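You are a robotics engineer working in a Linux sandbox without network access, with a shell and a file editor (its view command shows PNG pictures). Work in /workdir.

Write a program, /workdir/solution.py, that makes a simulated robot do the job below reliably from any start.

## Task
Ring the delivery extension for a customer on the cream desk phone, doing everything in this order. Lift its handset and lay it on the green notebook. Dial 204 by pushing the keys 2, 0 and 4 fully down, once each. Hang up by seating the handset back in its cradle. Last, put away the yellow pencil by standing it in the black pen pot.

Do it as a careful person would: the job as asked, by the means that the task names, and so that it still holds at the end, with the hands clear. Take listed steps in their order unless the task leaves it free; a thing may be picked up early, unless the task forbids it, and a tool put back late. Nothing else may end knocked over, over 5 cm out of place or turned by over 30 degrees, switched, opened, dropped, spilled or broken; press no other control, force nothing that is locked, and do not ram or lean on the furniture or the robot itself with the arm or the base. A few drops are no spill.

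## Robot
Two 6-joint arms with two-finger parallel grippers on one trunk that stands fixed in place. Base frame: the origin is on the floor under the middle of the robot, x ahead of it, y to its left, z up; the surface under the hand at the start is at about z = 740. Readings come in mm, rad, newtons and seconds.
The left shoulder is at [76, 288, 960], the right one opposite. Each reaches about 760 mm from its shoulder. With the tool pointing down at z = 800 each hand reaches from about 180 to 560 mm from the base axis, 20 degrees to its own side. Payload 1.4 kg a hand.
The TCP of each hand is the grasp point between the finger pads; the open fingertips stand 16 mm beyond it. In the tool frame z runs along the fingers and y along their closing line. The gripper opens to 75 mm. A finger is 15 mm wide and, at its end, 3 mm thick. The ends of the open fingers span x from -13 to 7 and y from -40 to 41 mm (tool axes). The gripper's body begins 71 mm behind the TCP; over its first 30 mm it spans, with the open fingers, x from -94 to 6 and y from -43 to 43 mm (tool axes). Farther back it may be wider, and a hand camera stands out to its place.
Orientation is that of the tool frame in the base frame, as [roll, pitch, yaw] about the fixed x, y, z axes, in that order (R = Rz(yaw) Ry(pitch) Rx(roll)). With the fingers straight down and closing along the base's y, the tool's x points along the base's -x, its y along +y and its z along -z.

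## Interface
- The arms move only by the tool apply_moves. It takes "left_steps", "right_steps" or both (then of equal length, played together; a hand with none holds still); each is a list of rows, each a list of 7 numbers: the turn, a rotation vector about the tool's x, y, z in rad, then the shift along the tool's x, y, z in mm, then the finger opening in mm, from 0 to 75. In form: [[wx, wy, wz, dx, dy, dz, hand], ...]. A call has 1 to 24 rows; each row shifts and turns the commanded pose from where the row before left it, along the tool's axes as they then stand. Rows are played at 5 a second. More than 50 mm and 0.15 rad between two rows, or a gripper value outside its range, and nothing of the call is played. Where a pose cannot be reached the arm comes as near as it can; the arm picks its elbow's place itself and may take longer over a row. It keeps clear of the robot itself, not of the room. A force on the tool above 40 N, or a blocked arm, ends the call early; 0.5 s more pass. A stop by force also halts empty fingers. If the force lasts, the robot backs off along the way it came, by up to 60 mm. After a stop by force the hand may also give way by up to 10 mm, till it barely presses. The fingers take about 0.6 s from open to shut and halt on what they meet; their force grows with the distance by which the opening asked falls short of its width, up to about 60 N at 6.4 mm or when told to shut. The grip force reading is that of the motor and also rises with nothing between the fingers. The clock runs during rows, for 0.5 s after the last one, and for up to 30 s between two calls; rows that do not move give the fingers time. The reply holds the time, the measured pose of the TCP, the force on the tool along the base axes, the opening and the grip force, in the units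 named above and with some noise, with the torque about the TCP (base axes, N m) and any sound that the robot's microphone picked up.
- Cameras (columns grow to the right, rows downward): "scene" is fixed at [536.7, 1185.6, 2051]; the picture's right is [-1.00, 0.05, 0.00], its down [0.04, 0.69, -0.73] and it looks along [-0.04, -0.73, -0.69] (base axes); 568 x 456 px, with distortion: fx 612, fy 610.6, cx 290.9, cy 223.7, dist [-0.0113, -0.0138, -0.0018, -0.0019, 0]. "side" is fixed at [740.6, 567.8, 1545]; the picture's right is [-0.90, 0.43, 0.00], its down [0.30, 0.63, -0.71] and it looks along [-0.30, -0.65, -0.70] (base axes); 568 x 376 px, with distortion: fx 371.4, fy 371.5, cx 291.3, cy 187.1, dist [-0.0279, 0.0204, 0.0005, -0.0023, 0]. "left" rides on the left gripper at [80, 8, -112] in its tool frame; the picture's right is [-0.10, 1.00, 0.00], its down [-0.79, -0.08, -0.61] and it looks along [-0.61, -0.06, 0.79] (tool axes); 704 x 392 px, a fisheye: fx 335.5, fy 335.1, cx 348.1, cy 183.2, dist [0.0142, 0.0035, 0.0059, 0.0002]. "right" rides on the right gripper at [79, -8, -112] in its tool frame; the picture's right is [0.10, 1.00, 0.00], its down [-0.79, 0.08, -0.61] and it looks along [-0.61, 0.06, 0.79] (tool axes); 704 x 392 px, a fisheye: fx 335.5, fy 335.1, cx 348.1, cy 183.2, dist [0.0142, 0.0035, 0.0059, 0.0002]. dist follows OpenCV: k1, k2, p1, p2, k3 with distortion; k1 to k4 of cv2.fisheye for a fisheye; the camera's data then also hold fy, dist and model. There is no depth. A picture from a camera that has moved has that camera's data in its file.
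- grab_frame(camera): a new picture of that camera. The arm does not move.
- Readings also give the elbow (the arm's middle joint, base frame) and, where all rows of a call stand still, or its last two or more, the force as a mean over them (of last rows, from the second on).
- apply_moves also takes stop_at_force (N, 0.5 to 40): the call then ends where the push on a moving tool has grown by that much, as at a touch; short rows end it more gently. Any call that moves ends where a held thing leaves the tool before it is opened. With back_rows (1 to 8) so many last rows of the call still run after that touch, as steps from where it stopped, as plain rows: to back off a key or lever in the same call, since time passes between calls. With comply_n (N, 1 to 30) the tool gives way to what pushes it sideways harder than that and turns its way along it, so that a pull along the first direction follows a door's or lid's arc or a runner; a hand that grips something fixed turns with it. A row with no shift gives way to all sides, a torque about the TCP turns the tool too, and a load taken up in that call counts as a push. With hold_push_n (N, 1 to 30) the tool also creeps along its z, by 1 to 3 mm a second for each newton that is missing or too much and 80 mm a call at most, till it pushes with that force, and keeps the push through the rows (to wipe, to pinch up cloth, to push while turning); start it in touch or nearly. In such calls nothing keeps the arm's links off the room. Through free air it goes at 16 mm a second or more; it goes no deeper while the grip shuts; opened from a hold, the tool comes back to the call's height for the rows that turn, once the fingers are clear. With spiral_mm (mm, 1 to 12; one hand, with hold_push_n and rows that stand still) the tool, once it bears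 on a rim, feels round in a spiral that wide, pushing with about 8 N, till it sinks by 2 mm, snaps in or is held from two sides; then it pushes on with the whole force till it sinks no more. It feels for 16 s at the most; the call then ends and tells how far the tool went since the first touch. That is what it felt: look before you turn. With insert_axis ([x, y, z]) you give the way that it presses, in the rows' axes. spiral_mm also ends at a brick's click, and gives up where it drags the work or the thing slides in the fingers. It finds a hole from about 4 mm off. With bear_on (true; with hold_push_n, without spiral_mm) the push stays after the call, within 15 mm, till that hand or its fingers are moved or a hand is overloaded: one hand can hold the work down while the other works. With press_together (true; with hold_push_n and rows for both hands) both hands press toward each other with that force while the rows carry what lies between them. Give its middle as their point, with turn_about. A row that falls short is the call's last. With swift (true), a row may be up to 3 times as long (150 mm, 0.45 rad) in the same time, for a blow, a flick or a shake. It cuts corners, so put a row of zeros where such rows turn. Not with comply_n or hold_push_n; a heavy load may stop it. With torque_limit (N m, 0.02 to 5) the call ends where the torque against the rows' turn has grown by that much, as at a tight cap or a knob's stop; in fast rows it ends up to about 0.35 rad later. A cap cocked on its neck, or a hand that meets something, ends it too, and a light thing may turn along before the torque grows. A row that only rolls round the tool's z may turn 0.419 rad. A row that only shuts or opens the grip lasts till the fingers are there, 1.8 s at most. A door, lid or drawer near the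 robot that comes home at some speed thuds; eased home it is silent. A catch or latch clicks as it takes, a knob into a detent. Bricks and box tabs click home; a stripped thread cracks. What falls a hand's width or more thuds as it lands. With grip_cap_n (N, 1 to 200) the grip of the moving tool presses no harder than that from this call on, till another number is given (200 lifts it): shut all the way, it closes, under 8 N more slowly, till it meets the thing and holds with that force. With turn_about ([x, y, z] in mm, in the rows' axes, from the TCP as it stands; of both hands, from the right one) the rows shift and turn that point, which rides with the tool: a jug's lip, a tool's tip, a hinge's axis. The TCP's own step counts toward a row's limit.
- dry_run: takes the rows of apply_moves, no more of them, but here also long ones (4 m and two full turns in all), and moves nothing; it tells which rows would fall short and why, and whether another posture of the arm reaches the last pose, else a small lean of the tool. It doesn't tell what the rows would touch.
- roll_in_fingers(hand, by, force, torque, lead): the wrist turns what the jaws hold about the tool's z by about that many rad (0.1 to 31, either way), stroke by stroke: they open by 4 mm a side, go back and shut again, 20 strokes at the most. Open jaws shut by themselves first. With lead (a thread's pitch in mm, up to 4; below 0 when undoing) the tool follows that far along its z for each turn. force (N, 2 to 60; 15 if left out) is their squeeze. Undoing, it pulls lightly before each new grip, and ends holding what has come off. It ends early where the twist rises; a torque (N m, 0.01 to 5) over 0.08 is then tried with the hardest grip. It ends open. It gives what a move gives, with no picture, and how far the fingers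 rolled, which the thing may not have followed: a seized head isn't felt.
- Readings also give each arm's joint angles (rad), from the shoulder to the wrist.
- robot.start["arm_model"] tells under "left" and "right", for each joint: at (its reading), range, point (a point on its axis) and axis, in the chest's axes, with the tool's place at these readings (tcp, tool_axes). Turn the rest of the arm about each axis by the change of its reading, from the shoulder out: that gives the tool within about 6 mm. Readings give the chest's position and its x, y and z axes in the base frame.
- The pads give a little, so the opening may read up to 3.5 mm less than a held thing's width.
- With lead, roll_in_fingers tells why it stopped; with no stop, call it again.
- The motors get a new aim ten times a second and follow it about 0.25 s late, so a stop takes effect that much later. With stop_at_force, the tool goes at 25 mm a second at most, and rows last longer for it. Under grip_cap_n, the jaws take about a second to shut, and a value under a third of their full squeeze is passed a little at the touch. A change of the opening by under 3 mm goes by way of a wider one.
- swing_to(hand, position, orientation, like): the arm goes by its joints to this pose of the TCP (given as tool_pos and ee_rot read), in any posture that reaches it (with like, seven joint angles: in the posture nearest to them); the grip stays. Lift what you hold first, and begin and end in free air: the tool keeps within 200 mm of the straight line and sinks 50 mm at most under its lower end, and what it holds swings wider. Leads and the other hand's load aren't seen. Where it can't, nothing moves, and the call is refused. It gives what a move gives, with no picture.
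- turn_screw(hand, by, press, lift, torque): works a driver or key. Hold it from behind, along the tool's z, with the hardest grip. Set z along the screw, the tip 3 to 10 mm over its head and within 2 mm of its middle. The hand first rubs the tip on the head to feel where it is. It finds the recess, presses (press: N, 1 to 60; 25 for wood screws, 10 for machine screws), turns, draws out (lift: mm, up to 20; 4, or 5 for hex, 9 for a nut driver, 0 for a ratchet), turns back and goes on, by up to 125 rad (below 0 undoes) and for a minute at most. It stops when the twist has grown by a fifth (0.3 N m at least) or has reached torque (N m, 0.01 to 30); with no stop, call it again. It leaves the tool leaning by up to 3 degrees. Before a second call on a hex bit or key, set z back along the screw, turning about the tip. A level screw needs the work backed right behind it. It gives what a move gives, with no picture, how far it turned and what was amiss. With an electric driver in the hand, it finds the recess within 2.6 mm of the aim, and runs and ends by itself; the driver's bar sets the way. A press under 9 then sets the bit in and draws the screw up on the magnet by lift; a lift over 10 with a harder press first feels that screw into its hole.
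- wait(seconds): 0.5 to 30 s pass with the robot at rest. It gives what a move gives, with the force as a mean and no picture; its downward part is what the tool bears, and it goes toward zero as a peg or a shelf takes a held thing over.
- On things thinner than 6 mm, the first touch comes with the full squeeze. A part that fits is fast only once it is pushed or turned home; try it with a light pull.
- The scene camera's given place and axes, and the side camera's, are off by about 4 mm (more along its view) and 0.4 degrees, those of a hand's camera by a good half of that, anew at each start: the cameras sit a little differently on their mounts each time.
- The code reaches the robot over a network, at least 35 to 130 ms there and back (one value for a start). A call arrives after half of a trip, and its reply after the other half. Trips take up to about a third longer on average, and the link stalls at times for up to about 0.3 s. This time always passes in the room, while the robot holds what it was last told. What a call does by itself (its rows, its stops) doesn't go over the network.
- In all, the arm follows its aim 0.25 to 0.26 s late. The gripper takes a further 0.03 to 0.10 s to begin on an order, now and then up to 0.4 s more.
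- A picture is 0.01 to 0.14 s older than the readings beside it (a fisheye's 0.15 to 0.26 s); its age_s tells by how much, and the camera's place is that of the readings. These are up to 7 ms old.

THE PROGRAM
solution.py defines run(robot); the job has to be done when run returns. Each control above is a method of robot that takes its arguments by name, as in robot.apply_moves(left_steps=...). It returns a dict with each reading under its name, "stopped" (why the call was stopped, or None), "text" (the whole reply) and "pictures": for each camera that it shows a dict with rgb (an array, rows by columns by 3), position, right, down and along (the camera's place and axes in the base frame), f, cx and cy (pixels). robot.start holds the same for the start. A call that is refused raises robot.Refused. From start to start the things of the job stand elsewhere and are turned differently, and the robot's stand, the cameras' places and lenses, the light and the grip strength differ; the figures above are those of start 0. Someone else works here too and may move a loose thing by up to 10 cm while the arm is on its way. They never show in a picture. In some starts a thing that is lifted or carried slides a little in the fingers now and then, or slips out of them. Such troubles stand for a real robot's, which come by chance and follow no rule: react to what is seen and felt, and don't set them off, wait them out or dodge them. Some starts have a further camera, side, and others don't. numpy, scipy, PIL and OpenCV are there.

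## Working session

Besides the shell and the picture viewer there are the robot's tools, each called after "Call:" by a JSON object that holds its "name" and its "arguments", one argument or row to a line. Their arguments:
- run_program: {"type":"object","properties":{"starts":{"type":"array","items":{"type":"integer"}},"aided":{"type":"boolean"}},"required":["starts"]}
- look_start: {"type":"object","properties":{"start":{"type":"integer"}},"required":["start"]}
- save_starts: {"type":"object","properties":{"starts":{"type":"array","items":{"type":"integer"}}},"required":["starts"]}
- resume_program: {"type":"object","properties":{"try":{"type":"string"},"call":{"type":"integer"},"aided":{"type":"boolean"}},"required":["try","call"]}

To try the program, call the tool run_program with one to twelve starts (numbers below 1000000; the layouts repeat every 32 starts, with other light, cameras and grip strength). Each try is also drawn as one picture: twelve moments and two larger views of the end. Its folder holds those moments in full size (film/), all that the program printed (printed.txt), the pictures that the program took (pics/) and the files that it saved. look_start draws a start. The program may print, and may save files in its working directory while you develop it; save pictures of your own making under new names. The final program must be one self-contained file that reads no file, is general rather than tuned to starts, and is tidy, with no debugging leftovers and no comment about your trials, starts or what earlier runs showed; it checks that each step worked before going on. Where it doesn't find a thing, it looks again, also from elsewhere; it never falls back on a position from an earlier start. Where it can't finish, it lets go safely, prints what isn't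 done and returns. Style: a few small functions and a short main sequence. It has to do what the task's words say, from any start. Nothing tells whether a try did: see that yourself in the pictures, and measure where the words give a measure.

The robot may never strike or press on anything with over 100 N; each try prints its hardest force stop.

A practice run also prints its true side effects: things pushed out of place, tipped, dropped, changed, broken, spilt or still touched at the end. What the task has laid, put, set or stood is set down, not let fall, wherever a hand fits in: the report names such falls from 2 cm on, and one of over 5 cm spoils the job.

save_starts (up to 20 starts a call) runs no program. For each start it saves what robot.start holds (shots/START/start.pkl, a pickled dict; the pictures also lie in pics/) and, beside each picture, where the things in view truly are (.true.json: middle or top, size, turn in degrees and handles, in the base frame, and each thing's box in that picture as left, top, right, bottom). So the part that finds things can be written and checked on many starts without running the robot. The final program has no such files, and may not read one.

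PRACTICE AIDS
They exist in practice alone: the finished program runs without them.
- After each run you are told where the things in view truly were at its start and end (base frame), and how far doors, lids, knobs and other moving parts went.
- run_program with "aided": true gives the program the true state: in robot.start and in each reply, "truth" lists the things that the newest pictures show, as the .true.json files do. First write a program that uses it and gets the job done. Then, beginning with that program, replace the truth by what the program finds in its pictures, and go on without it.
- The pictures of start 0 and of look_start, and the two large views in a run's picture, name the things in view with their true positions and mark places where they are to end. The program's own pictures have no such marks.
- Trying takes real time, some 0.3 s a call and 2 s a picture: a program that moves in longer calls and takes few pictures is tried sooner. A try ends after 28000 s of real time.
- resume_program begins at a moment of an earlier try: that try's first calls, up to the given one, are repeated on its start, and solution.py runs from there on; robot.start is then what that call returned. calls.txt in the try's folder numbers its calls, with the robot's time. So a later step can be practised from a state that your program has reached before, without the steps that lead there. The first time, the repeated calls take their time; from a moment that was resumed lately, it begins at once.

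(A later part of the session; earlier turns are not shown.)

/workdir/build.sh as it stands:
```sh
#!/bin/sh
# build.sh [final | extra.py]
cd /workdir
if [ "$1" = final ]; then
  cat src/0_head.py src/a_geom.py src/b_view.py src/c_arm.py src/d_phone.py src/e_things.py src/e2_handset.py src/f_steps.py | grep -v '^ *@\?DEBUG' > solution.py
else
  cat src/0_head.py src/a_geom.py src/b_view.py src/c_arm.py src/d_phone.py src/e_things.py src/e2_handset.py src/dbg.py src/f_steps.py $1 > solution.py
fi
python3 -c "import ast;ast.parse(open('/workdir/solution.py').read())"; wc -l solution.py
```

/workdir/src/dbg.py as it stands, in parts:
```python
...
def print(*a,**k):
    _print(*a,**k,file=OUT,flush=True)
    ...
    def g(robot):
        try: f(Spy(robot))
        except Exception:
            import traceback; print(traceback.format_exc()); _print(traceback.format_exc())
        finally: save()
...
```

Call:
{"name": "run_program", "arguments": {
  "starts": [246,247,248,249,250,251,252,253,254,255]
}}

```text
start 246: the program ran to its end; ended at 386 s after 363 calls; force stops 0; side effects: none; picture: runs/039_start246/film.png
truly, at the start (base frame, mm): coaching phone handset middle [681.0, 89.0, 856.0], turned -90.0 degrees; notebook middle [425.0, 269.0, 746.0], turned 89.0 degrees; coaching phone two key middle [676.0, -14.0, 823.0], slid to 0.0 (shut 0.0, open 2.0); coaching phone zero key middle [641.0, -14.0, 780.0], slid to 0.0 (shut 0.0, open 2.0); coaching phone four key middle [665.0, 7.0, 809.0], slid to 0.0 (shut 0.0, open 2.0); coaching phone cradle top [696.0, 89.0, 844.0], turned -90.0 degrees; pencil middle [350.0, -91.0, 743.0], turned -180.0 degrees; pen pot middle [435.0, -219.0, 787.0], turned 152.0 degrees; ballpoint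 middle [435.0, -244.0, 805.0], turned -118.0 degrees; ballpoint middle [456.0, -205.0, 805.0], turned -118.0 degrees; sponge middle [560.0, -310.0, 756.0]; mug middle [590.0, -170.0, 787.0], turned 20.0 degrees; ticket card middle [570.0, -480.0, 740.0], turned -87.0 degrees; ink pad middle [714.0, -320.0, 748.0], turned -90.0 degrees; coaching phone speaker key middle [641.0, -69.0, 780.0], slid to 0.0 (shut 0.0, open 2.0); coaching phone mute key middle [658.0, -69.0, 801.0], slid to 0.0 (shut 0.0, open 2.0)
truly, at the end (base frame, mm): coaching phone handset middle [681.0, 93.0, 856.0], turned -90.0 degrees; notebook middle [425.0, 269.0, 746.0], turned 89.0 degrees; coaching phone two key middle [677.0, -14.0, 823.0], slid to 0.0 (shut 0.0, open 2.0); coaching phone zero key middle [641.0, -14.0, 780.0], slid to 0.0 (shut 0.0, open 2.0); coaching phone four key middle [665.0, 7.0, 809.0], slid to 0.0 (shut 0.0, open 2.0); coaching phone cradle top [696.0, 89.0, 844.0], turned -90.0 degrees; pencil middle [463.0, -236.0, 831.0], turned 102.0 degrees; pen pot middle [436.0, -220.0, 787.0], turned 152.0 degrees; ballpoint middle [437.0, -245.0, 805.0], turned -118.0 degrees; ballpoint middle [457.0, -206.0, 805.0], turned -118.0 degrees; sponge middle [560.0, -310.0, 756.0]
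truly, parts that move: coaching phone two key slides from 0 (shut) to 2 (open) mm: 0 at the start, 0 to 1.5 on the way, 0 at the end; coaching phone zero key slides from 0 (shut) to 2 (open) mm: 0 at the start, 0 to 1.5 on the way, 0 at the end; coaching phone four key slides from 0 (shut) to 2 (open) mm: 0 at the start, 0 to 1.5 on the way, 0 at the end; coaching phone speaker key slides from 0 (shut) to 2 (open) mm: 0 at the start, 0 to 0 on the way, 0 at the end; coaching phone mute key slides from 0 (shut) to 2 (open) mm: 0 at the start, 0 to 0 on the way, 0 at the end; coaching phone redial key slides from 0 (shut) to 2 (open) mm: 0 at the start, 0 to 0 on the way, 0 at the end; coaching phone star key slides from 0 (shut) to 2 (open) mm: 0 at the start, 0 to 0 on the way, 0 at the end; coaching phone seven key slides from 0 (shut) to 2 (open) mm: 0 at the start, 0 to 0 on the way, 0 at the end

start 247: the program ran to its end; ended at 338 s after 316 calls; force stops 0; side effects: none; picture: runs/039_start247/film.png
truly, at the start (base frame, mm): coaching phone handset middle [731.0, -11.0, 856.0], turned -90.0 degrees; notebook middle [466.0, 138.0, 746.0], turned -102.0 degrees; coaching phone two key middle [726.0, -114.0, 823.0], slid to 0.0 (shut 0.0, open 2.0); coaching phone zero key middle [691.0, -114.0, 780.0], slid to 0.0 (shut 0.0, open 2.0); coaching phone four key middle [715.0, -93.0, 809.0], slid to 0.0 (shut 0.0, open 2.0); coaching phone cradle top [746.0, -11.0, 844.0], turned -90.0 degrees; pencil middle [400.0, -191.0, 743.0], turned -180.0 degrees; pen pot middle [497.0, -278.0, 787.0], turned 32.0 degrees; ballpoint middle [475.0, -266.0, 805.0], turned 122.0 degrees; ballpoint middle [498.0, -303.0, 805.0], turned 122.0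 degrees
truly, at the end (base frame, mm): coaching phone handset middle [731.0, -12.0, 856.0], turned -90.0 degrees; notebook middle [466.0, 138.0, 746.0], turned -102.0 degrees; coaching phone two key middle [726.0, -114.0, 823.0], slid to 0.0 (shut 0.0, open 2.0); coaching phone zero key middle [691.0, -114.0, 780.0], slid to 0.0 (shut 0.0, open 2.0); coaching phone four key middle [715.0, -93.0, 809.0], slid to 0.0 (shut 0.0, open 2.0); coaching phone cradle top [746.0, -11.0, 844.0], turned -90.0 degrees; pencil middle [501.0, -262.0, 808.0], turned 71.0 degrees; pen pot middle [497.0, -278.0, 787.0], turned 32.0 degrees; ballpoint middle [475.0, -266.0, 805.0], turned 122.0 degrees; ballpoint middle [498.0, -303.0, 805.0], turned 122.0 degrees
truly, parts that move: coaching phone two key slides from 0 (shut) to 2 (open) mm: 0 at the start, 0 to 1.5 on the way, 0 at the end; coaching phone zero key slides from 0 (shut) to 2 (open) mm: 0 at the start, 0 to 1.5 on the way, 0 at the end; coaching phone four key slides from 0 (shut) to 2 (open) mm: 0 at the start, 0 to 1.5 on the way, 0 at the end; coaching phone hash key slides from 0 (shut) to 2 (open) mm: 0 at the start, 0 to 0 on the way, 0 at the end; coaching phone speaker key slides from 0 (shut) to 2 (open) mm: 0 at the start, 0 to 0 on the way, 0 at the end; coaching phone star key slides from 0 (shut) to 2 (open) mm: 0 at the start, 0 to 0 on the way, 0 at the end; coaching phone nine key slides from 0 (shut) to 2 (open) mm: 0 at the start, 0 to 0 on the way, 0 at the end; coaching phone eight key slides from 0 (shut) to 2 (open) mm: 0 at the start, 0 to 0 on the way, 0 at the end

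start 248: the program ran to its end; ended at 342 s after 316 calls; force stops 0; side effects: none; picture: runs/039_start248/film.png
truly, at the start (base frame, mm): coaching phone handset middle [731.0, 39.0, 856.0], turned -90.0 degrees; notebook middle [376.0, 59.0, 746.0], turned 81.0 degrees; coaching phone two key middle [726.0, -64.0, 823.0], slid to 0.0 (shut 0.0, open 2.0); coaching phone zero key middle [691.0, -64.0, 780.0], slid to 0.0 (shut 0.0, open 2.0); coaching phone four key middle [715.0, -43.0, 809.0], slid to 0.0 (shut 0.0, open 2.0); coaching phone cradle top [746.0, 39.0, 844.0], turned -90.0 degrees; pencil middle [400.0, -141.0, 743.0], turned -180.0 degrees; pen pot middle [476.0, -320.0, 787.0], turned 76.0 degrees; ballpoint middle [452.0, -327.0, 805.0], turned 166.0 degrees; ballpoint middle [494.0, -337.0, 805.0], turned 166.0 degrees; return form middle [795.0, 300.0, 744.0], its own corners [[656.0, 408.0, 744.0], [656.0, 192.0, 745.0], [934.0, 192.0, 744.0], [934.0, 408.0, 744.0]], 100% lying open; letter tray middle [795.0, 300.0, 772.0], turned -90.0 degrees
truly, at the end (base frame, mm): coaching phone handset middle [731.0, 43.0, 856.0], turned -90.0 degrees; notebook middle [376.0, 59.0, 746.0], turned 81.0 degrees; coaching phone two key middle [726.0, -64.0, 823.0], slid to 0.0 (shut 0.0, open 2.0); coaching phone zero key middle [691.0, -64.0, 780.0], slid to 0.0 (shut 0.0, open 2.0); coaching phone four key middle [715.0, -43.0, 809.0], slid to 0.0 (shut 0.0, open 2.0); coaching phone cradle top [746.0, 39.0, 844.0], turned -90.0 degrees; pencil middle [498.0, -329.0, 818.0], turned 77.0 degrees; pen pot middle [480.0, -321.0, 787.0], turned 77.0 degrees; ballpoint middle [456.0, -328.0, 805.0], turned 167.0 degrees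; ballpoint middle [509.0, -336.0, 803.0], turned 159.0 degrees
truly, parts that move: coaching phone two key slides from 0 (shut) to 2 (open) mm: 0 at the start, 0 to 1.5 on the way, 0 at the end; coaching phone zero key slides from 0 (shut) to 2 (open) mm: 0 at the start, 0 to 1.5 on the way, 0 at the end; coaching phone four key slides from 0 (shut) to 2 (open) mm: 0 at the start, 0 to 1.5 on the way, 0 at the end; coaching phone redial key slides from 0 (shut) to 2 (open) mm: 0 at the start, 0 to 0 on the way, 0 at the end; coaching phone star key slides from 0 (shut) to 2 (open) mm: 0 at the start, 0 to 0 on the way, 0 at the end; coaching phone seven key slides from 0 (shut) to 2 (open) mm: 0 at the start, 0 to 0 on the way, 0 at the end; coaching phone mail key slides from 0 (shut) to 2 (open) mm: 0 at the start, 0 to 0 on the way, 0 at the end; coaching phone speaker key slides from 0 (shut) to 2 (open) mm: 0 at the start, 0 to 0 on the way, 0 at the end

start 249: the program ran to its end; ended at 319 s after 302 calls; force stops 0; side effects: none; picture: runs/039_start249/film.png
truly, at the start (base frame, mm): coaching phone handset middle [681.0, 39.0, 856.0], turned -90.0 degrees; notebook middle [355.0, 101.0, 746.0], turned -139.0 degrees; coaching phone two key middle [676.0, -64.0, 823.0], slid to 0.0 (shut 0.0, open 2.0); coaching phone zero key middle [641.0, -64.0, 780.0], slid to 0.0 (shut 0.0, open 2.0); coaching phone four key middle [665.0, -43.0, 809.0], slid to 0.0 (shut 0.0, open 2.0); coaching phone cradle top [696.0, 39.0, 844.0], turned -90.0 degrees; pencil middle [350.0, -141.0, 743.0], turned -180.0 degrees; pen pot middle [454.0, -229.0, 787.0], turned 147.0 degrees; ballpoint middle [452.0, -254.0, 805.0], turned -123.0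 degrees; ballpoint middle [476.0, -217.0, 805.0], turned -123.0 degrees; mug middle [590.0, -220.0, 787.0], turned 20.0 degrees
truly, at the end (base frame, mm): coaching phone handset middle [681.0, 41.0, 856.0], turned -90.0 degrees; notebook middle [355.0, 101.0, 746.0], turned -139.0 degrees; coaching phone two key middle [677.0, -64.0, 823.0], slid to 0.0 (shut 0.0, open 2.0); coaching phone zero key middle [641.0, -64.0, 780.0], slid to 0.0 (shut 0.0, open 2.0); coaching phone four key middle [665.0, -43.0, 809.0], slid to 0.0 (shut 0.0, open 2.0); coaching phone cradle top [696.0, 39.0, 844.0], turned -90.0 degrees; pencil middle [471.0, -242.0, 818.0], turned 111.0 degrees; pen pot middle [456.0, -230.0, 787.0], turned 147.0 degrees; ballpoint middle [454.0, -255.0, 805.0], turned -123.0 degrees; ballpoint middle [478.0, -218.0, 805.0], turned -123.0 degrees; sponge middle [560.0, -360.0, 756.0]; mug middle [590.0, -220.0, 787.0], turned 20.0 degrees
truly, parts that move: coaching phone two key slides from 0 (shut) to 2 (open) mm: 0 at the start, 0 to 1.5 on the way, 0 at the end; coaching phone zero key slides from 0 (shut) to 2 (open) mm: 0 at the start, 0 to 1.5 on the way, 0 at the end; coaching phone four key slides from 0 (shut) to 2 (open) mm: 0 at the start, 0 to 1.5 on the way, 0 at the end; coaching phone redial key slides from 0 (shut) to 2 (open) mm: 0 at the start, 0 to 0 on the way, 0 at the end; coaching phone star key slides from 0 (shut) to 2 (open) mm: 0 at the start, 0 to 0 on the way, 0 at the end; coaching phone mail key slides from 0 (shut) to 2 (open) mm: 0 at the start, 0 to 0 on the way, 0 at the end; coaching phone seven key slides from 0 (shut) to 2 (open) mm: 0 at the start, 0 to 0 on the way, 0 at the end; coaching phone one key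 slides from 0 (shut) to 2 (open) mm: 0 at the start, 0 to 0 on the way, 0 at the end

start 250: the program ran to its end; ended at 334 s after 316 calls; force stops 0; side effects: none; picture: runs/039_start250/film.png
truly, at the start (base frame, mm): coaching phone handset middle [731.0, 39.0, 856.0], turned -90.0 degrees; notebook middle [476.0, 204.0, 746.0], turned -33.0 degrees; coaching phone two key middle [726.0, -64.0, 823.0], slid to 0.0 (shut 0.0, open 2.0); coaching phone zero key middle [691.0, -64.0, 780.0], slid to 0.0 (shut 0.0, open 2.0); coaching phone four key middle [715.0, -43.0, 809.0], slid to 0.0 (shut 0.0, open 2.0); coaching phone cradle top [746.0, 39.0, 844.0], turned -90.0 degrees; pencil middle [400.0, -141.0, 743.0], turned 180.0 degrees; pen pot middle [491.0, -153.0, 787.0], turned -152.0 degrees; ballpoint middle [492.0, -128.0, 805.0], turned -62.0 degrees; ballpoint middle [512.0, -167.0, 805.0], turned -62.0 degrees
truly, at the end (base frame, mm): coaching phone handset middle [731.0, 42.0, 856.0], turned -90.0 degrees; notebook middle [476.0, 204.0, 746.0], turned -33.0 degrees; coaching phone two key middle [727.0, -64.0, 823.0], slid to 0.0 (shut 0.0, open 2.0); coaching phone zero key middle [691.0, -64.0, 780.0], slid to 0.0 (shut 0.0, open 2.0); coaching phone four key middle [715.0, -43.0, 809.0], slid to 0.0 (shut 0.0, open 2.0); coaching phone cradle top [746.0, 39.0, 844.0], turned -90.0 degrees; pencil middle [507.0, -140.0, 817.0], turned 122.0 degrees; pen pot middle [492.0, -152.0, 787.0], turned -152.0 degrees; ballpoint middle [513.0, -166.0, 805.0], turned -62.0 degrees; ballpoint middle [493.0, -127.0, 805.0], turned -62.0 degrees
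truly, parts that move: coaching phone two key slides from 0 (shut) to 2 (open) mm: 0 at the start, 0 to 1.5 on the way, 0 at the end; coaching phone zero key slides from 0 (shut) to 2 (open) mm: 0 at the start, 0 to 1.5 on the way, 0 at the end; coaching phone four key slides from 0 (shut) to 2 (open) mm: 0 at the start, 0 to 1.5 on the way, 0 at the end; coaching phone redial key slides from 0 (shut) to 2 (open) mm: 0 at the start, 0 to 0 on the way, 0 at the end; coaching phone star key slides from 0 (shut) to 2 (open) mm: 0 at the start, 0 to 0 on the way, 0 at the end; coaching phone mail key slides from 0 (shut) to 2 (open) mm: 0 at the start, 0 to 0 on the way, 0 at the end; coaching phone seven key slides from 0 (shut) to 2 (open) mm: 0 at the start, 0 to 0 on the way, 0 at the end; coaching phone speaker key slides from 0 (shut) to 2 (open) mm: 0 at the start, 0 to 0 on the way, 0 at the end

start 251: the program ran to its end; ended at 352 s after 323 calls; force stops 0; side effects: none; picture: runs/039_start251/film.png
truly, at the start (base frame, mm): coaching phone handset middle [681.0, 39.0, 856.0], turned -90.0 degrees; notebook middle [415.0, 185.0, 746.0], turned 169.0 degrees; coaching phone two key middle [676.0, -64.0, 823.0], slid to 0.0 (shut 0.0, open 2.0); coaching phone zero key middle [641.0, -64.0, 780.0], slid to 0.0 (shut 0.0, open 2.0); coaching phone four key middle [665.0, -43.0, 809.0], slid to 0.0 (shut 0.0, open 2.0); coaching phone cradle top [696.0, 39.0, 844.0], turned -90.0 degrees; pencil middle [350.0, -141.0, 743.0], turned 180.0 degrees; pen pot middle [432.0, -211.0, 787.0], turned -72.0 degrees; ballpoint middle [407.0, -206.0, 805.0], turned 18.0 degrees; ballpoint middle [449.0, -193.0, 805.0], turned 18.0 degrees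; mug middle [590.0, -220.0, 787.0], turned 20.0 degrees; sponge middle [560.0, -360.0, 756.0]; coaching phone speaker key middle [641.0, -119.0, 780.0], slid to 0.0 (shut 0.0, open 2.0); coaching phone mute key middle [658.0, -119.0, 801.0], slid to 0.0 (shut 0.0, open 2.0); coaching phone hash key middle [641.0, -85.0, 780.0], slid to 0.0 (shut 0.0, open 2.0); coaching phone nine key middle [653.0, -85.0, 795.0], slid to 0.0 (shut 0.0, open 2.0)
truly, at the end (base frame, mm): coaching phone handset middle [681.0, 42.0, 856.0], turned -90.0 degrees; notebook middle [415.0, 185.0, 746.0], turned 169.0 degrees; coaching phone two key middle [676.0, -64.0, 823.0], slid to 0.0 (shut 0.0, open 2.0); coaching phone zero key middle [641.0, -64.0, 780.0], slid to 0.0 (shut 0.0, open 2.0); coaching phone four key middle [665.0, -43.0, 809.0], slid to 0.0 (shut 0.0, open 2.0); coaching phone cradle top [696.0, 39.0, 844.0], turned -90.0 degrees; pencil middle [457.0, -208.0, 818.0], turned 111.0 degrees; pen pot middle [437.0, -210.0, 787.0], turned -71.0 degrees; ballpoint middle [415.0, -209.0, 803.0], turned 21.0 degrees; ballpoint middle [461.0, -194.0, 803.0], turned 25.0 degrees; sponge middle [560.0, -360.0, 756.0]; mug middle [590.0, -220.0, 787.0], turned 20.0 degrees
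truly, parts that move: coaching phone two key slides from 0 (shut) to 2 (open) mm: 0 at the start, 0 to 1.5 on the way, 0 at the end; coaching phone zero key slides from 0 (shut) to 2 (open) mm: 0 at the start, 0 to 1.5 on the way, 0 at the end; coaching phone four key slides from 0 (shut) to 2 (open) mm: 0 at the start, 0 to 1.5 on the way, 0 at the end; coaching phone speaker key slides from 0 (shut) to 2 (open) mm: 0 at the start, 0 to 0 on the way, 0 at the end; coaching phone mute key slides from 0 (shut) to 2 (open) mm: 0 at the start, 0 to 0 on the way, 0 at the end; coaching phone hash key slides from 0 (shut) to 2 (open) mm: 0 at the start, 0 to 0 on the way, 0 at the end; coaching phone nine key slides from 0 (shut) to 2 (open) mm: 0 at the start, 0 to 0 on the way, 0 at the end; coaching phone redial key slides from 0 (shut) to 2 (open) mm: 0 at the start, 0 to 0 on the way, 0 at the end

start 252: the program ran to its end; ended at 336 s after 303 calls; force stops 0; side effects: none; picture: runs/039_start252/film.png
truly, at the start (base frame, mm): coaching phone handset middle [681.0, 89.0, 856.0], turned -90.0 degrees; notebook middle [414.0, 166.0, 746.0], turned -64.0 degrees; coaching phone two key middle [676.0, -14.0, 823.0], slid to 0.0 (shut 0.0, open 2.0); coaching phone zero key middle [641.0, -14.0, 780.0], slid to 0.0 (shut 0.0, open 2.0); coaching phone four key middle [665.0, 7.0, 809.0], slid to 0.0 (shut 0.0, open 2.0); coaching phone cradle top [696.0, 89.0, 844.0], turned -90.0 degrees; pencil middle [350.0, -91.0, 743.0], turned 180.0 degrees; pen pot middle [421.0, -197.0, 787.0], turned 12.0 degrees; ballpoint middle [404.0, -178.0, 805.0], turned 102.0 degrees; ballpoint middle [413.0, -221.0, 805.0], turned 102.0 degrees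; mug middle [590.0, -170.0, 787.0], turned 20.0 degrees
truly, at the end (base frame, mm): coaching phone handset middle [681.0, 92.0, 856.0], turned -90.0 degrees; notebook middle [414.0, 166.0, 746.0], turned -64.0 degrees; coaching phone two key middle [676.0, -14.0, 823.0], slid to 0.0 (shut 0.0, open 2.0); coaching phone zero key middle [641.0, -14.0, 780.0], slid to 0.0 (shut 0.0, open 2.0); coaching phone four key middle [665.0, 7.0, 809.0], slid to 0.0 (shut 0.0, open 2.0); coaching phone cradle top [696.0, 89.0, 844.0], turned -90.0 degrees; pencil middle [442.0, -199.0, 818.0], turned 101.0 degrees; pen pot middle [422.0, -197.0, 787.0], turned 12.0 degrees; ballpoint middle [415.0, -221.0, 805.0], turned 102.0 degrees; ballpoint middle [406.0, -178.0, 805.0], turned 102.0 degrees; sponge middle [560.0, -310.0, 756.0]; mug middle [590.0, -170.0, 787.0], turned 20.0 degrees
truly, parts that move: coaching phone two key slides from 0 (shut) to 2 (open) mm: 0 at the start, 0 to 1.4 on the way, 0 at the end; coaching phone zero key slides from 0 (shut) to 2 (open) mm: 0 at the start, 0 to 1.5 on the way, 0 at the end; coaching phone four key slides from 0 (shut) to 2 (open) mm: 0 at the start, 0 to 1.5 on the way, 0 at the end; coaching phone redial key slides from 0 (shut) to 2 (open) mm: 0 at the start, 0 to 0 on the way, 0 at the end; coaching phone star key slides from 0 (shut) to 2 (open) mm: 0 at the start, 0 to 0 on the way, 0 at the end; coaching phone seven key slides from 0 (shut) to 2 (open) mm: 0 at the start, 0 to 0 on the way, 0 at the end; coaching phone mail key slides from 0 (shut) to 2 (open) mm: 0 at the start, 0 to 0 on the way, 0 at the end; coaching phone eight key slides from 0 (shut) to 2 (open) mm: 0 at the start, 0 to 0 on the way, 0 at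 the end

start 253: the program ran to its end; ended at 346 s after 325 calls; force stops 0; side effects: none; picture: runs/039_start253/film.png
truly, at the start (base frame, mm): coaching phone handset middle [731.0, 89.0, 856.0], turned -90.0 degrees; notebook middle [458.0, 202.0, 746.0], turned -137.0 degrees; coaching phone two key middle [726.0, -14.0, 823.0], slid to 0.0 (shut 0.0, open 2.0); coaching phone zero key middle [691.0, -14.0, 780.0], slid to 0.0 (shut 0.0, open 2.0); coaching phone four key middle [715.0, 7.0, 809.0], slid to 0.0 (shut 0.0, open 2.0); coaching phone cradle top [746.0, 89.0, 844.0], turned -90.0 degrees; pencil middle [400.0, -91.0, 743.0], turned 180.0 degrees; pen pot middle [516.0, -204.0, 787.0], turned -98.0 degrees; ballpoint middle [496.0, -189.0, 805.0], turned -8.0 degrees; ballpoint middle [539.0, -195.0, 805.0], turned -8.0 degrees; coaching phone redial key middle [708.0, 38.0, 801.0], slid to 0.0 (shut 0.0, open 2.0); return form middle [795.0, 350.0, 744.0], its own corners [[656.0, 458.0, 744.0], [656.0, 242.0, 745.0], [935.0, 242.0, 744.0], [935.0, 458.0, 744.0]], 100% lying open; coaching phone mail key middle [726.0, 38.0, 823.0], slid to 0.0 (shut 0.0, open 2.0); coaching phone star key middle [691.0, 7.0, 780.0], slid to 0.0 (shut 0.0, open 2.0); letter tray middle [795.0, 350.0, 772.0], turned -90.0 degrees; coaching phone seven key middle [703.0, 7.0, 795.0], slid to 0.0 (shut 0.0, open 2.0)
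truly, at the end (base frame, mm): coaching phone handset middle [731.0, 91.0, 856.0], turned -90.0 degrees; notebook middle [458.0, 202.0, 746.0], turned -137.0 degrees; coaching phone two key middle [726.0, -14.0, 823.0], slid to 0.0 (shut 0.0, open 2.0); coaching phone zero key middle [691.0, -14.0, 780.0], slid to 0.0 (shut 0.0, open 2.0); coaching phone four key middle [715.0, 7.0, 809.0], slid to 0.0 (shut 0.0, open 2.0); coaching phone cradle top [746.0, 89.0, 844.0], turned -90.0 degrees; pencil middle [539.0, -210.0, 818.0], turned 81.0 degrees; pen pot middle [521.0, -205.0, 787.0], turned -97.0 degrees; ballpoint middle [501.0, -190.0, 805.0], turned -7.0 degrees; ballpoint middle [551.0, -201.0, 803.0], turned -2.0 degrees
truly, parts that move: coaching phone two key slides from 0 (shut) to 2 (open) mm: 0 at the start, 0 to 1.5 on the way, 0 at the end; coaching phone zero key slides from 0 (shut) to 2 (open) mm: 0 at the start, 0 to 1.5 on the way, 0 at the end; coaching phone four key slides from 0 (shut) to 2 (open) mm: 0 at the start, 0 to 1.5 on the way, 0 at the end; coaching phone redial key slides from 0 (shut) to 2 (open) mm: 0 at the start, 0 to 0 on the way, 0 at the end; coaching phone mail key slides from 0 (shut) to 2 (open) mm: 0 at the start, 0 to 0 on the way, 0 at the end; coaching phone star key slides from 0 (shut) to 2 (open) mm: 0 at the start, 0 to 0 on the way, 0 at the end; coaching phone seven key slides from 0 (shut) to 2 (open) mm: 0 at the start, 0 to 0 on the way, 0 at the end; coaching phone eight key slides from 0 (shut) to 2 (open) mm: 0 at the start, 0 to 0 on the way, 0 at the end

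start 254: the program ran to its end; ended at 328 s after 311 calls; force stops 0; side effects: none; picture: runs/039_start254/film.png
truly, at the start (base frame, mm): coaching phone handset middle [731.0, -11.0, 856.0], turned -90.0 degrees; notebook middle [433.0, 161.0, 746.0], turned -87.0 degrees; coaching phone two key middle [726.0, -114.0, 823.0], slid to 0.0 (shut 0.0, open 2.0); coaching phone zero key middle [691.0, -114.0, 780.0], slid to 0.0 (shut 0.0, open 2.0); coaching phone four key middle [715.0, -93.0, 809.0], slid to 0.0 (shut 0.0, open 2.0); coaching phone cradle top [746.0, -11.0, 844.0], turned -90.0 degrees; pencil middle [400.0, -191.0, 743.0], turned 180.0 degrees; pen pot middle [481.0, -269.0, 787.0], turned 84.0 degrees; ballpoint middle [458.0, -279.0, 805.0], turned 174.0 degrees; ballpoint middle [502.0, -284.0, 805.0], turned 174.0 degrees
truly, at the end (base frame, mm): coaching phone handset middle [731.0, -9.0, 856.0], turned -90.0 degrees; notebook middle [433.0, 161.0, 746.0], turned -87.0 degrees; coaching phone two key middle [726.0, -114.0, 823.0], slid to 0.0 (shut 0.0, open 2.0); coaching phone zero key middle [691.0, -114.0, 780.0], slid to 0.0 (shut 0.0, open 2.0); coaching phone four key middle [715.0, -93.0, 809.0], slid to 0.0 (shut 0.0, open 2.0); coaching phone cradle top [746.0, -11.0, 844.0], turned -90.0 degrees; pencil middle [505.0, -275.0, 818.0], turned 87.0 degrees; pen pot middle [486.0, -270.0, 787.0], turned 85.0 degrees; ballpoint middle [464.0, -281.0, 805.0], turned 175.0 degrees; ballpoint middle [518.0, -281.0, 803.0], turned 168.0 degrees
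truly, parts that move: coaching phone two key slides from 0 (shut) to 2 (open) mm: 0 at the start, 0 to 1.5 on the way, 0 at the end; coaching phone zero key slides from 0 (shut) to 2 (open) mm: 0 at the start, 0 to 1.5 on the way, 0 at the end; coaching phone four key slides from 0 (shut) to 2 (open) mm: 0 at the start, 0 to 1.5 on the way, 0 at the end; coaching phone speaker key slides from 0 (shut) to 2 (open) mm: 0 at the start, 0 to 0 on the way, 0 at the end; coaching phone hash key slides from 0 (shut) to 2 (open) mm: 0 at the start, 0 to 0 on the way, 0 at the end; coaching phone star key slides from 0 (shut) to 2 (open) mm: 0 at the start, 0 to 0 on the way, 0 at the end; coaching phone nine key slides from 0 (shut) to 2 (open) mm: 0 at the start, 0 to 0 on the way, 0 at the end; coaching phone eight key slides from 0 (shut) to 2 (open) mm: 0 at the start, 0 to 0 on the way, 0 at the end

start 255: the program ran to its end; ended at 348 s after 293 calls; force stops 0; side effects: none; picture: runs/039_start255/film.png
truly, at the start (base frame, mm): coaching phone handset middle [681.0, 39.0, 856.0], turned -90.0 degrees; notebook middle [415.0, 222.0, 746.0], turned -136.0 degrees; coaching phone two key middle [676.0, -64.0, 823.0], slid to 0.0 (shut 0.0, open 2.0); coaching phone zero key middle [641.0, -64.0, 780.0], slid to 0.0 (shut 0.0, open 2.0); coaching phone four key middle [665.0, -43.0, 809.0], slid to 0.0 (shut 0.0, open 2.0); coaching phone cradle top [696.0, 39.0, 844.0], turned -90.0 degrees; pencil middle [350.0, -141.0, 743.0], turned -180.0 degrees; pen pot middle [432.0, -344.0, 787.0], turned 90.0 degrees; ballpoint middle [410.0, -356.0, 805.0], turned -180.0 degrees; ballpoint middle [454.0, -356.0, 805.0], turned -180.0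 degrees; sponge middle [560.0, -360.0, 756.0]; mug middle [590.0, -220.0, 787.0], turned 20.0 degrees; ticket card middle [570.0, -530.0, 740.0], turned -87.0 degrees; coaching phone speaker key middle [641.0, -119.0, 780.0], slid to 0.0 (shut 0.0, open 2.0); coaching phone mute key middle [658.0, -119.0, 801.0], slid to 0.0 (shut 0.0, open 2.0); coaching phone hold key middle [676.0, -119.0, 823.0], slid to 0.0 (shut 0.0, open 2.0)
truly, at the end (base frame, mm): coaching phone handset middle [407.0, 207.0, 776.0], turned -118.0 degrees; notebook middle [415.0, 222.0, 746.0], turned -136.0 degrees; coaching phone two key middle [676.0, -64.0, 823.0], slid to 0.0 (shut 0.0, open 2.0); coaching phone zero key middle [641.0, -64.0, 780.0], slid to 0.0 (shut 0.0, open 2.0); coaching phone four key middle [665.0, -43.0, 809.0], slid to 0.0 (shut 0.0, open 2.0); coaching phone cradle top [696.0, 39.0, 844.0], turned -90.0 degrees; pencil middle [350.0, -141.0, 743.0], turned -180.0 degrees; pen pot middle [432.0, -344.0, 787.0], turned 90.0 degrees; ballpoint middle [410.0, -356.0, 805.0], turned -180.0 degrees; ballpoint middle [454.0, -356.0, 805.0], turned -180.0 degrees; sponge middle [560.0, -360.0, 756.0]; mug middle [590.0, -220.0, 787.0], turned 20.0 degrees
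truly, parts that move: coaching phone two key slides from 0 (shut) to 2 (open) mm: 0 at the start, 0 to 1.5 on the way, 0 at the end; coaching phone zero key slides from 0 (shut) to 2 (open) mm: 0 at the start, 0 to 1.5 on the way, 0 at the end; coaching phone four key slides from 0 (shut) to 2 (open) mm: 0 at the start, 0 to 1.5 on the way, 0 at the end; coaching phone speaker key slides from 0 (shut) to 2 (open) mm: 0 at the start, 0 to 0 on the way, 0 at the end; coaching phone mute key slides from 0 (shut) to 2 (open) mm: 0 at the start, 0 to 0 on the way, 0 at the end; coaching phone hold key slides from 0 (shut) to 2 (open) mm: 0 at the start, 0 to 0 on the way, 0 at the end; coaching phone redial key slides from 0 (shut) to 2 (open) mm: 0 at the start, 0 to 0 on the way, 0 at the end; coaching phone mail key slides from 0 (shut) to 2 (open) mm: 0 at the start, 0 to 0 on the way, 0 at the end
Not done: hang up, stand the pencil in the pot (the phone could not be kept in sight).
```

View /workdir/runs/039_start255/film.png

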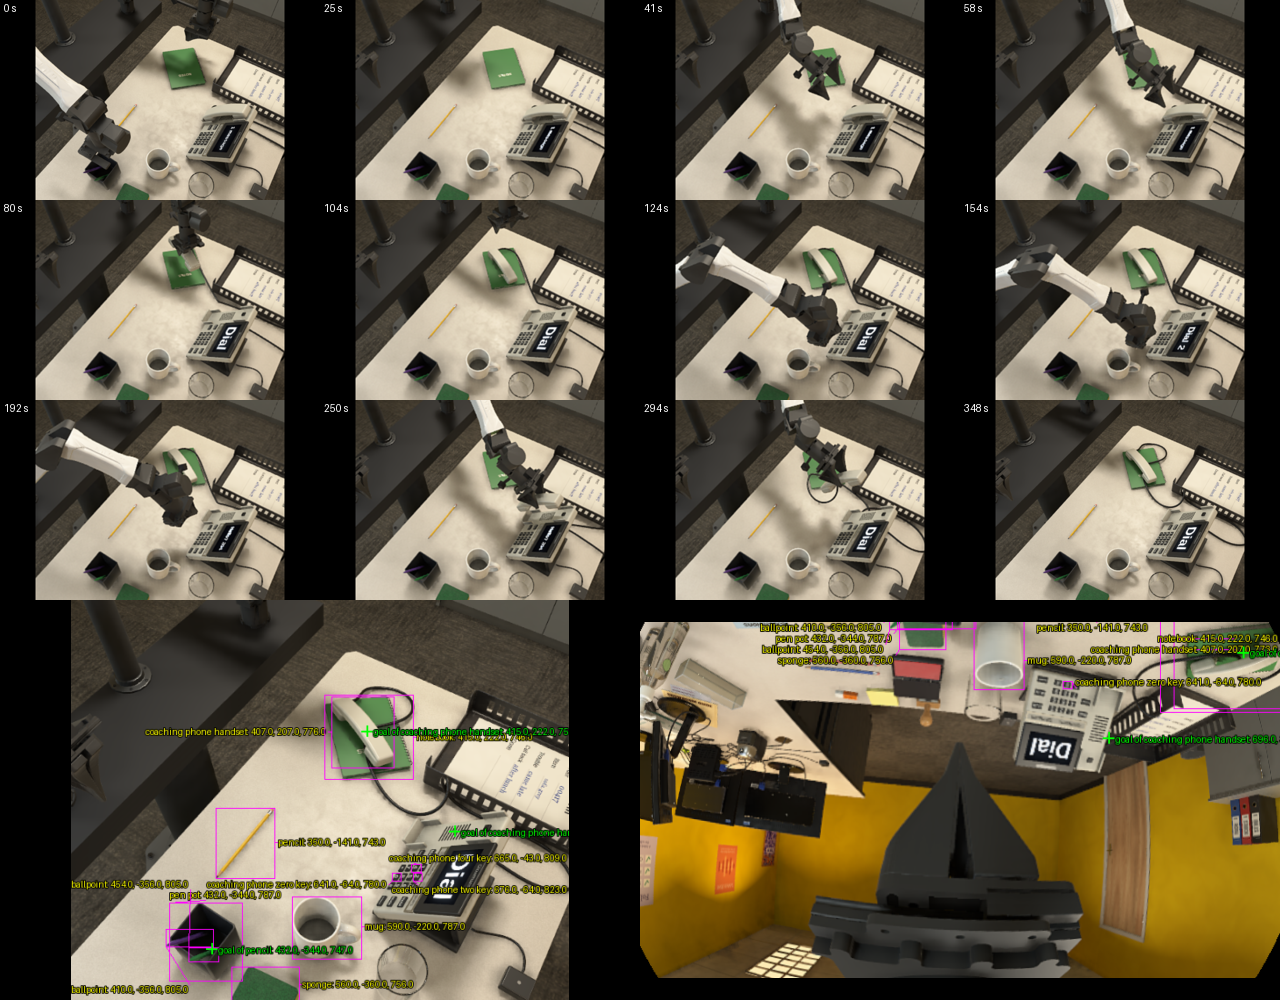

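```bash
cd /workdir; ls runs/039_start255/pics | grep png | tail -22 | tr '\n' ' '; tail -75 runs/039_start255/calls.txt | cut -c1-100 | awk 'NR%3==0'; ls runs/039_start246/pics | grep png | tail -6 | tr '\n' ' '; ls runs/039_start246/film
```

```text
212_left.png 215_left.png 218_left.png 222_left.png 226_left.png 230_left.png 244_left.png 246_left.png 253_left.png 263_left.png 266_left.png 271_left.png 275_left.png 278_left.png 285_left.png 291_left.png 294_left.png 297_left.png 303_left.png 308_left.png 311_left.png 315_left.png 221 258.1 s grab_frame
224 260.9 s apply_moves
227 263.4 s apply_moves
230 265.6 s grab_frame
233 268.2 s grab_frame
236 274.1 s apply_moves
239 278.3 s apply_moves
242 281.9 s apply_moves
245 285.8 s apply_moves
248 289.0 s apply_moves
251 291.3 s grab_frame
254 297.1 s apply_moves
257 301.2 s apply_moves
260 304.8 s apply_moves
263 308.8 s apply_moves
266 311.9 s wait
269 314.9 s apply_moves
272 319.3 s grab_frame
275 323.7 s grab_frame
278 327.4 s grab_frame
281 334.2 s apply_moves
284 336.9 s apply_moves
287 339.4 s apply_moves
290 343.1 s apply_moves
293 347.8 s apply_moves
330_scene.png 333_right.png 342_right.png 349_right.png 368_right.png 400_right.png 00_0s.png
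01_23s.png
02_45s.png
03_68s.png
04_92s.png
05_116s.png
06_143s.png
07_177s.png
08_221s.png
09_274s.png
10_323s.png
11_386s.png
```

```bash
cd /workdir; cat > dev/pm.py <<'E'
import sys,cv2,glob,numpy as np
cols,sc,run=int(sys.argv[1]),float(sys.argv[2]),sys.argv[3]
T=[]
for n in sys.argv[4:]:
    f=glob.glob(f'/workdir/runs/{run}/pics/{int(n):03d}_*.png')[0]; im=cv2.resize(cv2.imread(f),(int(704*sc),int(392*sc)),interpolation=cv2.INTER_AREA)
    cv2.putText(im,n,(4,16),0,0.55,(0,255,255),2); T.append(im)
while len(T)%cols: T.append(0*T[0])
cv2.imwrite('/workdir/dev/g.png',np.vstack([np.hstack(T[i:i+cols]) for i in range(0,len(T),cols)]))
E
python3 dev/pm.py 3 0.62 039_start255 226 230 244 246 253 263 266 271 275 278 285 291 294 297 303 308 311 315
```

```text
(no output)
```

View /workdir/dev/g.png

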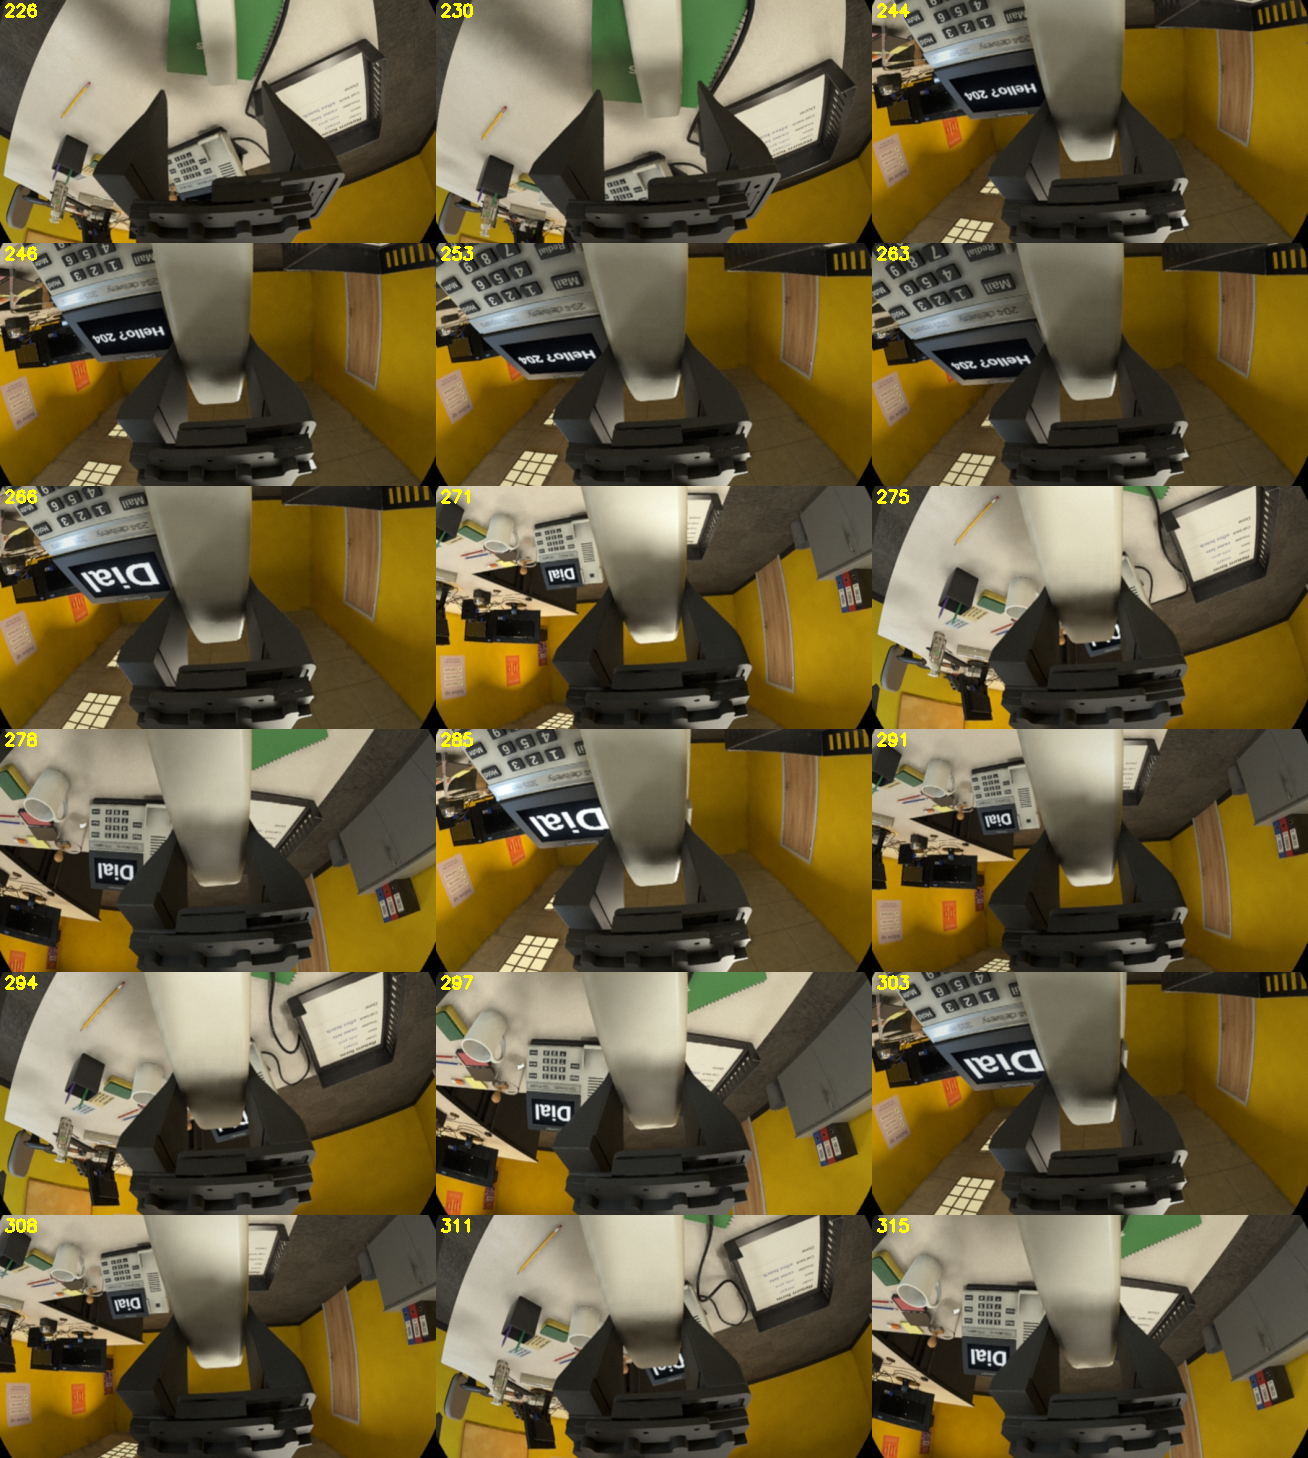

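```bash
cd /workdir; ./build.sh; python3 dev/pm.py 2 0.8 039_start246 368 400; python3 - <<'E'
import cv2,numpy as np
a=cv2.imread('/workdir/dev/g.png'); b=cv2.imread('/workdir/runs/039_start246/film/11_386s.png'); print(b.shape)
h,w=b.shape[:2]; c=b[int(h*.6):,int(w*.08):int(w*.5)]; c=cv2.resize(c,None,fx=a.shape[0]/c.shape[0],fy=a.shape[0]/c.shape[0])
cv2.imwrite('/workdir/dev/g.png',np.hstack([a,c]))
E
```

```text
1267 solution.py
(400, 640, 3)
```

View /workdir/dev/g.png

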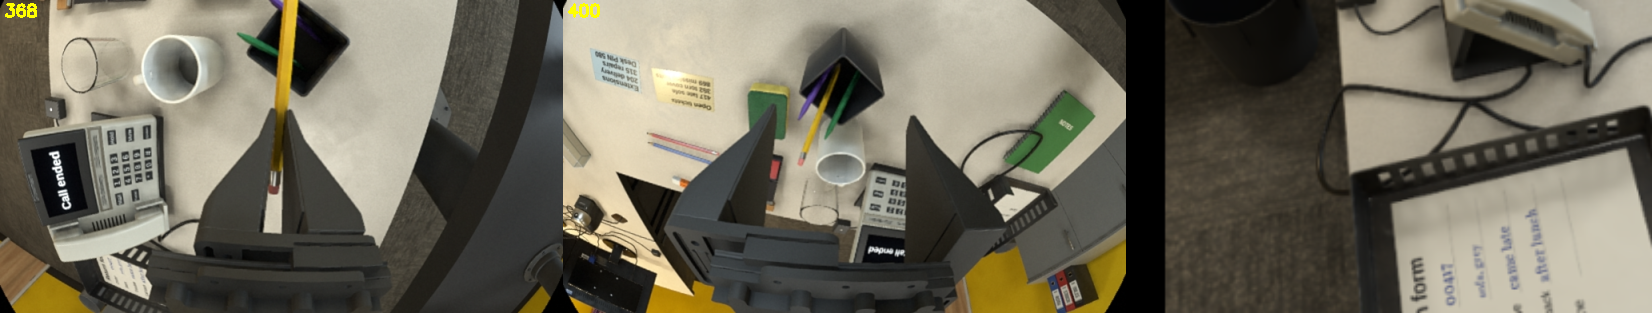

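Call:
{"name": "run_program", "arguments": {
  "starts": [255,246],
  "aided": true
}}

```text
start 255: the program ran to its end; ended at 469 s after 407 calls; force stops 0; side effects: none; picture: runs/040_start255/film.png
truly, at the start (base frame, mm): coaching phone handset middle [681.0, 39.0, 856.0], turned -90.0 degrees; notebook middle [415.0, 222.0, 746.0], turned -136.0 degrees; coaching phone two key middle [676.0, -64.0, 823.0], slid to 0.0 (shut 0.0, open 2.0); coaching phone zero key middle [641.0, -64.0, 780.0], slid to 0.0 (shut 0.0, open 2.0); coaching phone four key middle [665.0, -43.0, 809.0], slid to 0.0 (shut 0.0, open 2.0); coaching phone cradle top [696.0, 39.0, 844.0], turned -90.0 degrees; pencil middle [350.0, -141.0, 743.0], turned -180.0 degrees; pen pot middle [432.0, -344.0, 787.0], turned 90.0 degrees; ballpoint middle [410.0, -356.0, 805.0], turned -180.0 degrees; ballpoint middle [454.0, -356.0, 805.0], turned -180.0 degrees; sponge middle [560.0, -360.0, 756.0]; mug middle [590.0, -220.0, 787.0], turned 20.0 degrees; ticket card middle [570.0, -530.0, 740.0], turned -87.0 degrees; coaching phone speaker key middle [641.0, -119.0, 780.0], slid to 0.0 (shut 0.0, open 2.0); coaching phone mute key middle [658.0, -119.0, 801.0], slid to 0.0 (shut 0.0, open 2.0); coaching phone hold key middle [676.0, -119.0, 823.0], slid to 0.0 (shut 0.0, open 2.0)
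truly, at the end (base frame, mm): coaching phone handset middle [681.0, 41.0, 856.0], turned -90.0 degrees; notebook middle [415.0, 222.0, 746.0], turned -136.0 degrees; coaching phone two key middle [676.0, -64.0, 823.0], slid to 0.0 (shut 0.0, open 2.0); coaching phone zero key middle [641.0, -64.0, 780.0], slid to 0.0 (shut 0.0, open 2.0); coaching phone four key middle [665.0, -43.0, 809.0], slid to 0.0 (shut 0.0, open 2.0); coaching phone cradle top [696.0, 39.0, 844.0], turned -90.0 degrees; pencil middle [453.0, -356.0, 818.0], turned 92.0 degrees; pen pot middle [434.0, -345.0, 787.0], turned 91.0 degrees; ballpoint middle [412.0, -357.0, 805.0], turned -179.0 degrees; ballpoint middle [466.0, -352.0, 803.0], turned 173.0 degrees; sponge middle [560.0, -360.0, 756.0]; mug middle [590.0, -220.0, 787.0], turned 20.0 degrees
truly, parts that move: coaching phone two key slides from 0 (shut) to 2 (open) mm: 0 at the start, 0 to 1.5 on the way, 0 at the end; coaching phone zero key slides from 0 (shut) to 2 (open) mm: 0 at the start, 0 to 1.5 on the way, 0 at the end; coaching phone four key slides from 0 (shut) to 2 (open) mm: 0 at the start, 0 to 1.5 on the way, 0 at the end; coaching phone speaker key slides from 0 (shut) to 2 (open) mm: 0 at the start, 0 to 0 on the way, 0 at the end; coaching phone mute key slides from 0 (shut) to 2 (open) mm: 0 at the start, 0 to 0 on the way, 0 at the end; coaching phone hold key slides from 0 (shut) to 2 (open) mm: 0 at the start, 0 to 0 on the way, 0 at the end; coaching phone redial key slides from 0 (shut) to 2 (open) mm: 0 at the start, 0 to 0 on the way, 0 at the end; coaching phone mail key slides from 0 (shut) to 2 (open) mm: 0 at the start, 0 to 0 on the way, 0 at the end

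start 246: the program ran to its end; ended at 349 s after 331 calls; force stops 0; side effects: none; picture: runs/040_start246/film.png
truly, at the start (base frame, mm): coaching phone handset middle [681.0, 89.0, 856.0], turned -90.0 degrees; notebook middle [425.0, 269.0, 746.0], turned 89.0 degrees; coaching phone two key middle [676.0, -14.0, 823.0], slid to 0.0 (shut 0.0, open 2.0); coaching phone zero key middle [641.0, -14.0, 780.0], slid to 0.0 (shut 0.0, open 2.0); coaching phone four key middle [665.0, 7.0, 809.0], slid to 0.0 (shut 0.0, open 2.0); coaching phone cradle top [696.0, 89.0, 844.0], turned -90.0 degrees; pencil middle [350.0, -91.0, 743.0], turned -180.0 degrees; pen pot middle [435.0, -219.0, 787.0], turned 152.0 degrees; ballpoint middle [435.0, -244.0, 805.0], turned -118.0 degrees; ballpoint middle [456.0, -205.0, 805.0], turned -118.0 degrees; sponge middle [560.0, -310.0, 756.0]; mug middle [590.0, -170.0, 787.0], turned 20.0 degrees; ticket card middle [570.0, -480.0, 740.0], turned -87.0 degrees; ink pad middle [714.0, -320.0, 748.0], turned -90.0 degrees; coaching phone speaker key middle [641.0, -69.0, 780.0], slid to 0.0 (shut 0.0, open 2.0); coaching phone mute key middle [658.0, -69.0, 801.0], slid to 0.0 (shut 0.0, open 2.0)
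truly, at the end (base frame, mm): coaching phone handset middle [681.0, 89.0, 856.0], turned -90.0 degrees; notebook middle [425.0, 269.0, 746.0], turned 89.0 degrees; coaching phone two key middle [676.0, -14.0, 823.0], slid to 0.0 (shut 0.0, open 2.0); coaching phone zero key middle [641.0, -14.0, 780.0], slid to 0.0 (shut 0.0, open 2.0); coaching phone four key middle [665.0, 7.0, 809.0], slid to 0.0 (shut 0.0, open 2.0); coaching phone cradle top [696.0, 89.0, 844.0], turned -90.0 degrees; pencil middle [449.0, -235.0, 818.0], turned 116.0 degrees; pen pot middle [436.0, -219.0, 787.0], turned 152.0 degrees; ballpoint middle [436.0, -244.0, 805.0], turned -118.0 degrees; ballpoint middle [457.0, -206.0, 805.0], turned -118.0 degrees; sponge middle [560.0, -310.0, 756.0]; mug middle [590.0, -170.0, 787.0], turned 20.0 degrees
truly, parts that move: coaching phone two key slides from 0 (shut) to 2 (open) mm: 0 at the start, 0 to 1.5 on the way, 0 at the end; coaching phone zero key slides from 0 (shut) to 2 (open) mm: 0 at the start, 0 to 1.5 on the way, 0 at the end; coaching phone four key slides from 0 (shut) to 2 (open) mm: 0 at the start, 0 to 1.5 on the way, 0 at the end; coaching phone speaker key slides from 0 (shut) to 2 (open) mm: 0 at the start, 0 to 0 on the way, 0 at the end; coaching phone mute key slides from 0 (shut) to 2 (open) mm: 0 at the start, 0 to 0 on the way, 0 at the end; coaching phone redial key slides from 0 (shut) to 2 (open) mm: 0 at the start, 0 to 0 on the way, 0 at the end; coaching phone star key slides from 0 (shut) to 2 (open) mm: 0 at the start, 0 to 0 on the way, 0 at the end; coaching phone mail key slides from 0 (shut) to 2 (open) mm: 0 at the start, 0 to 0 on the way, 0 at the end
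```

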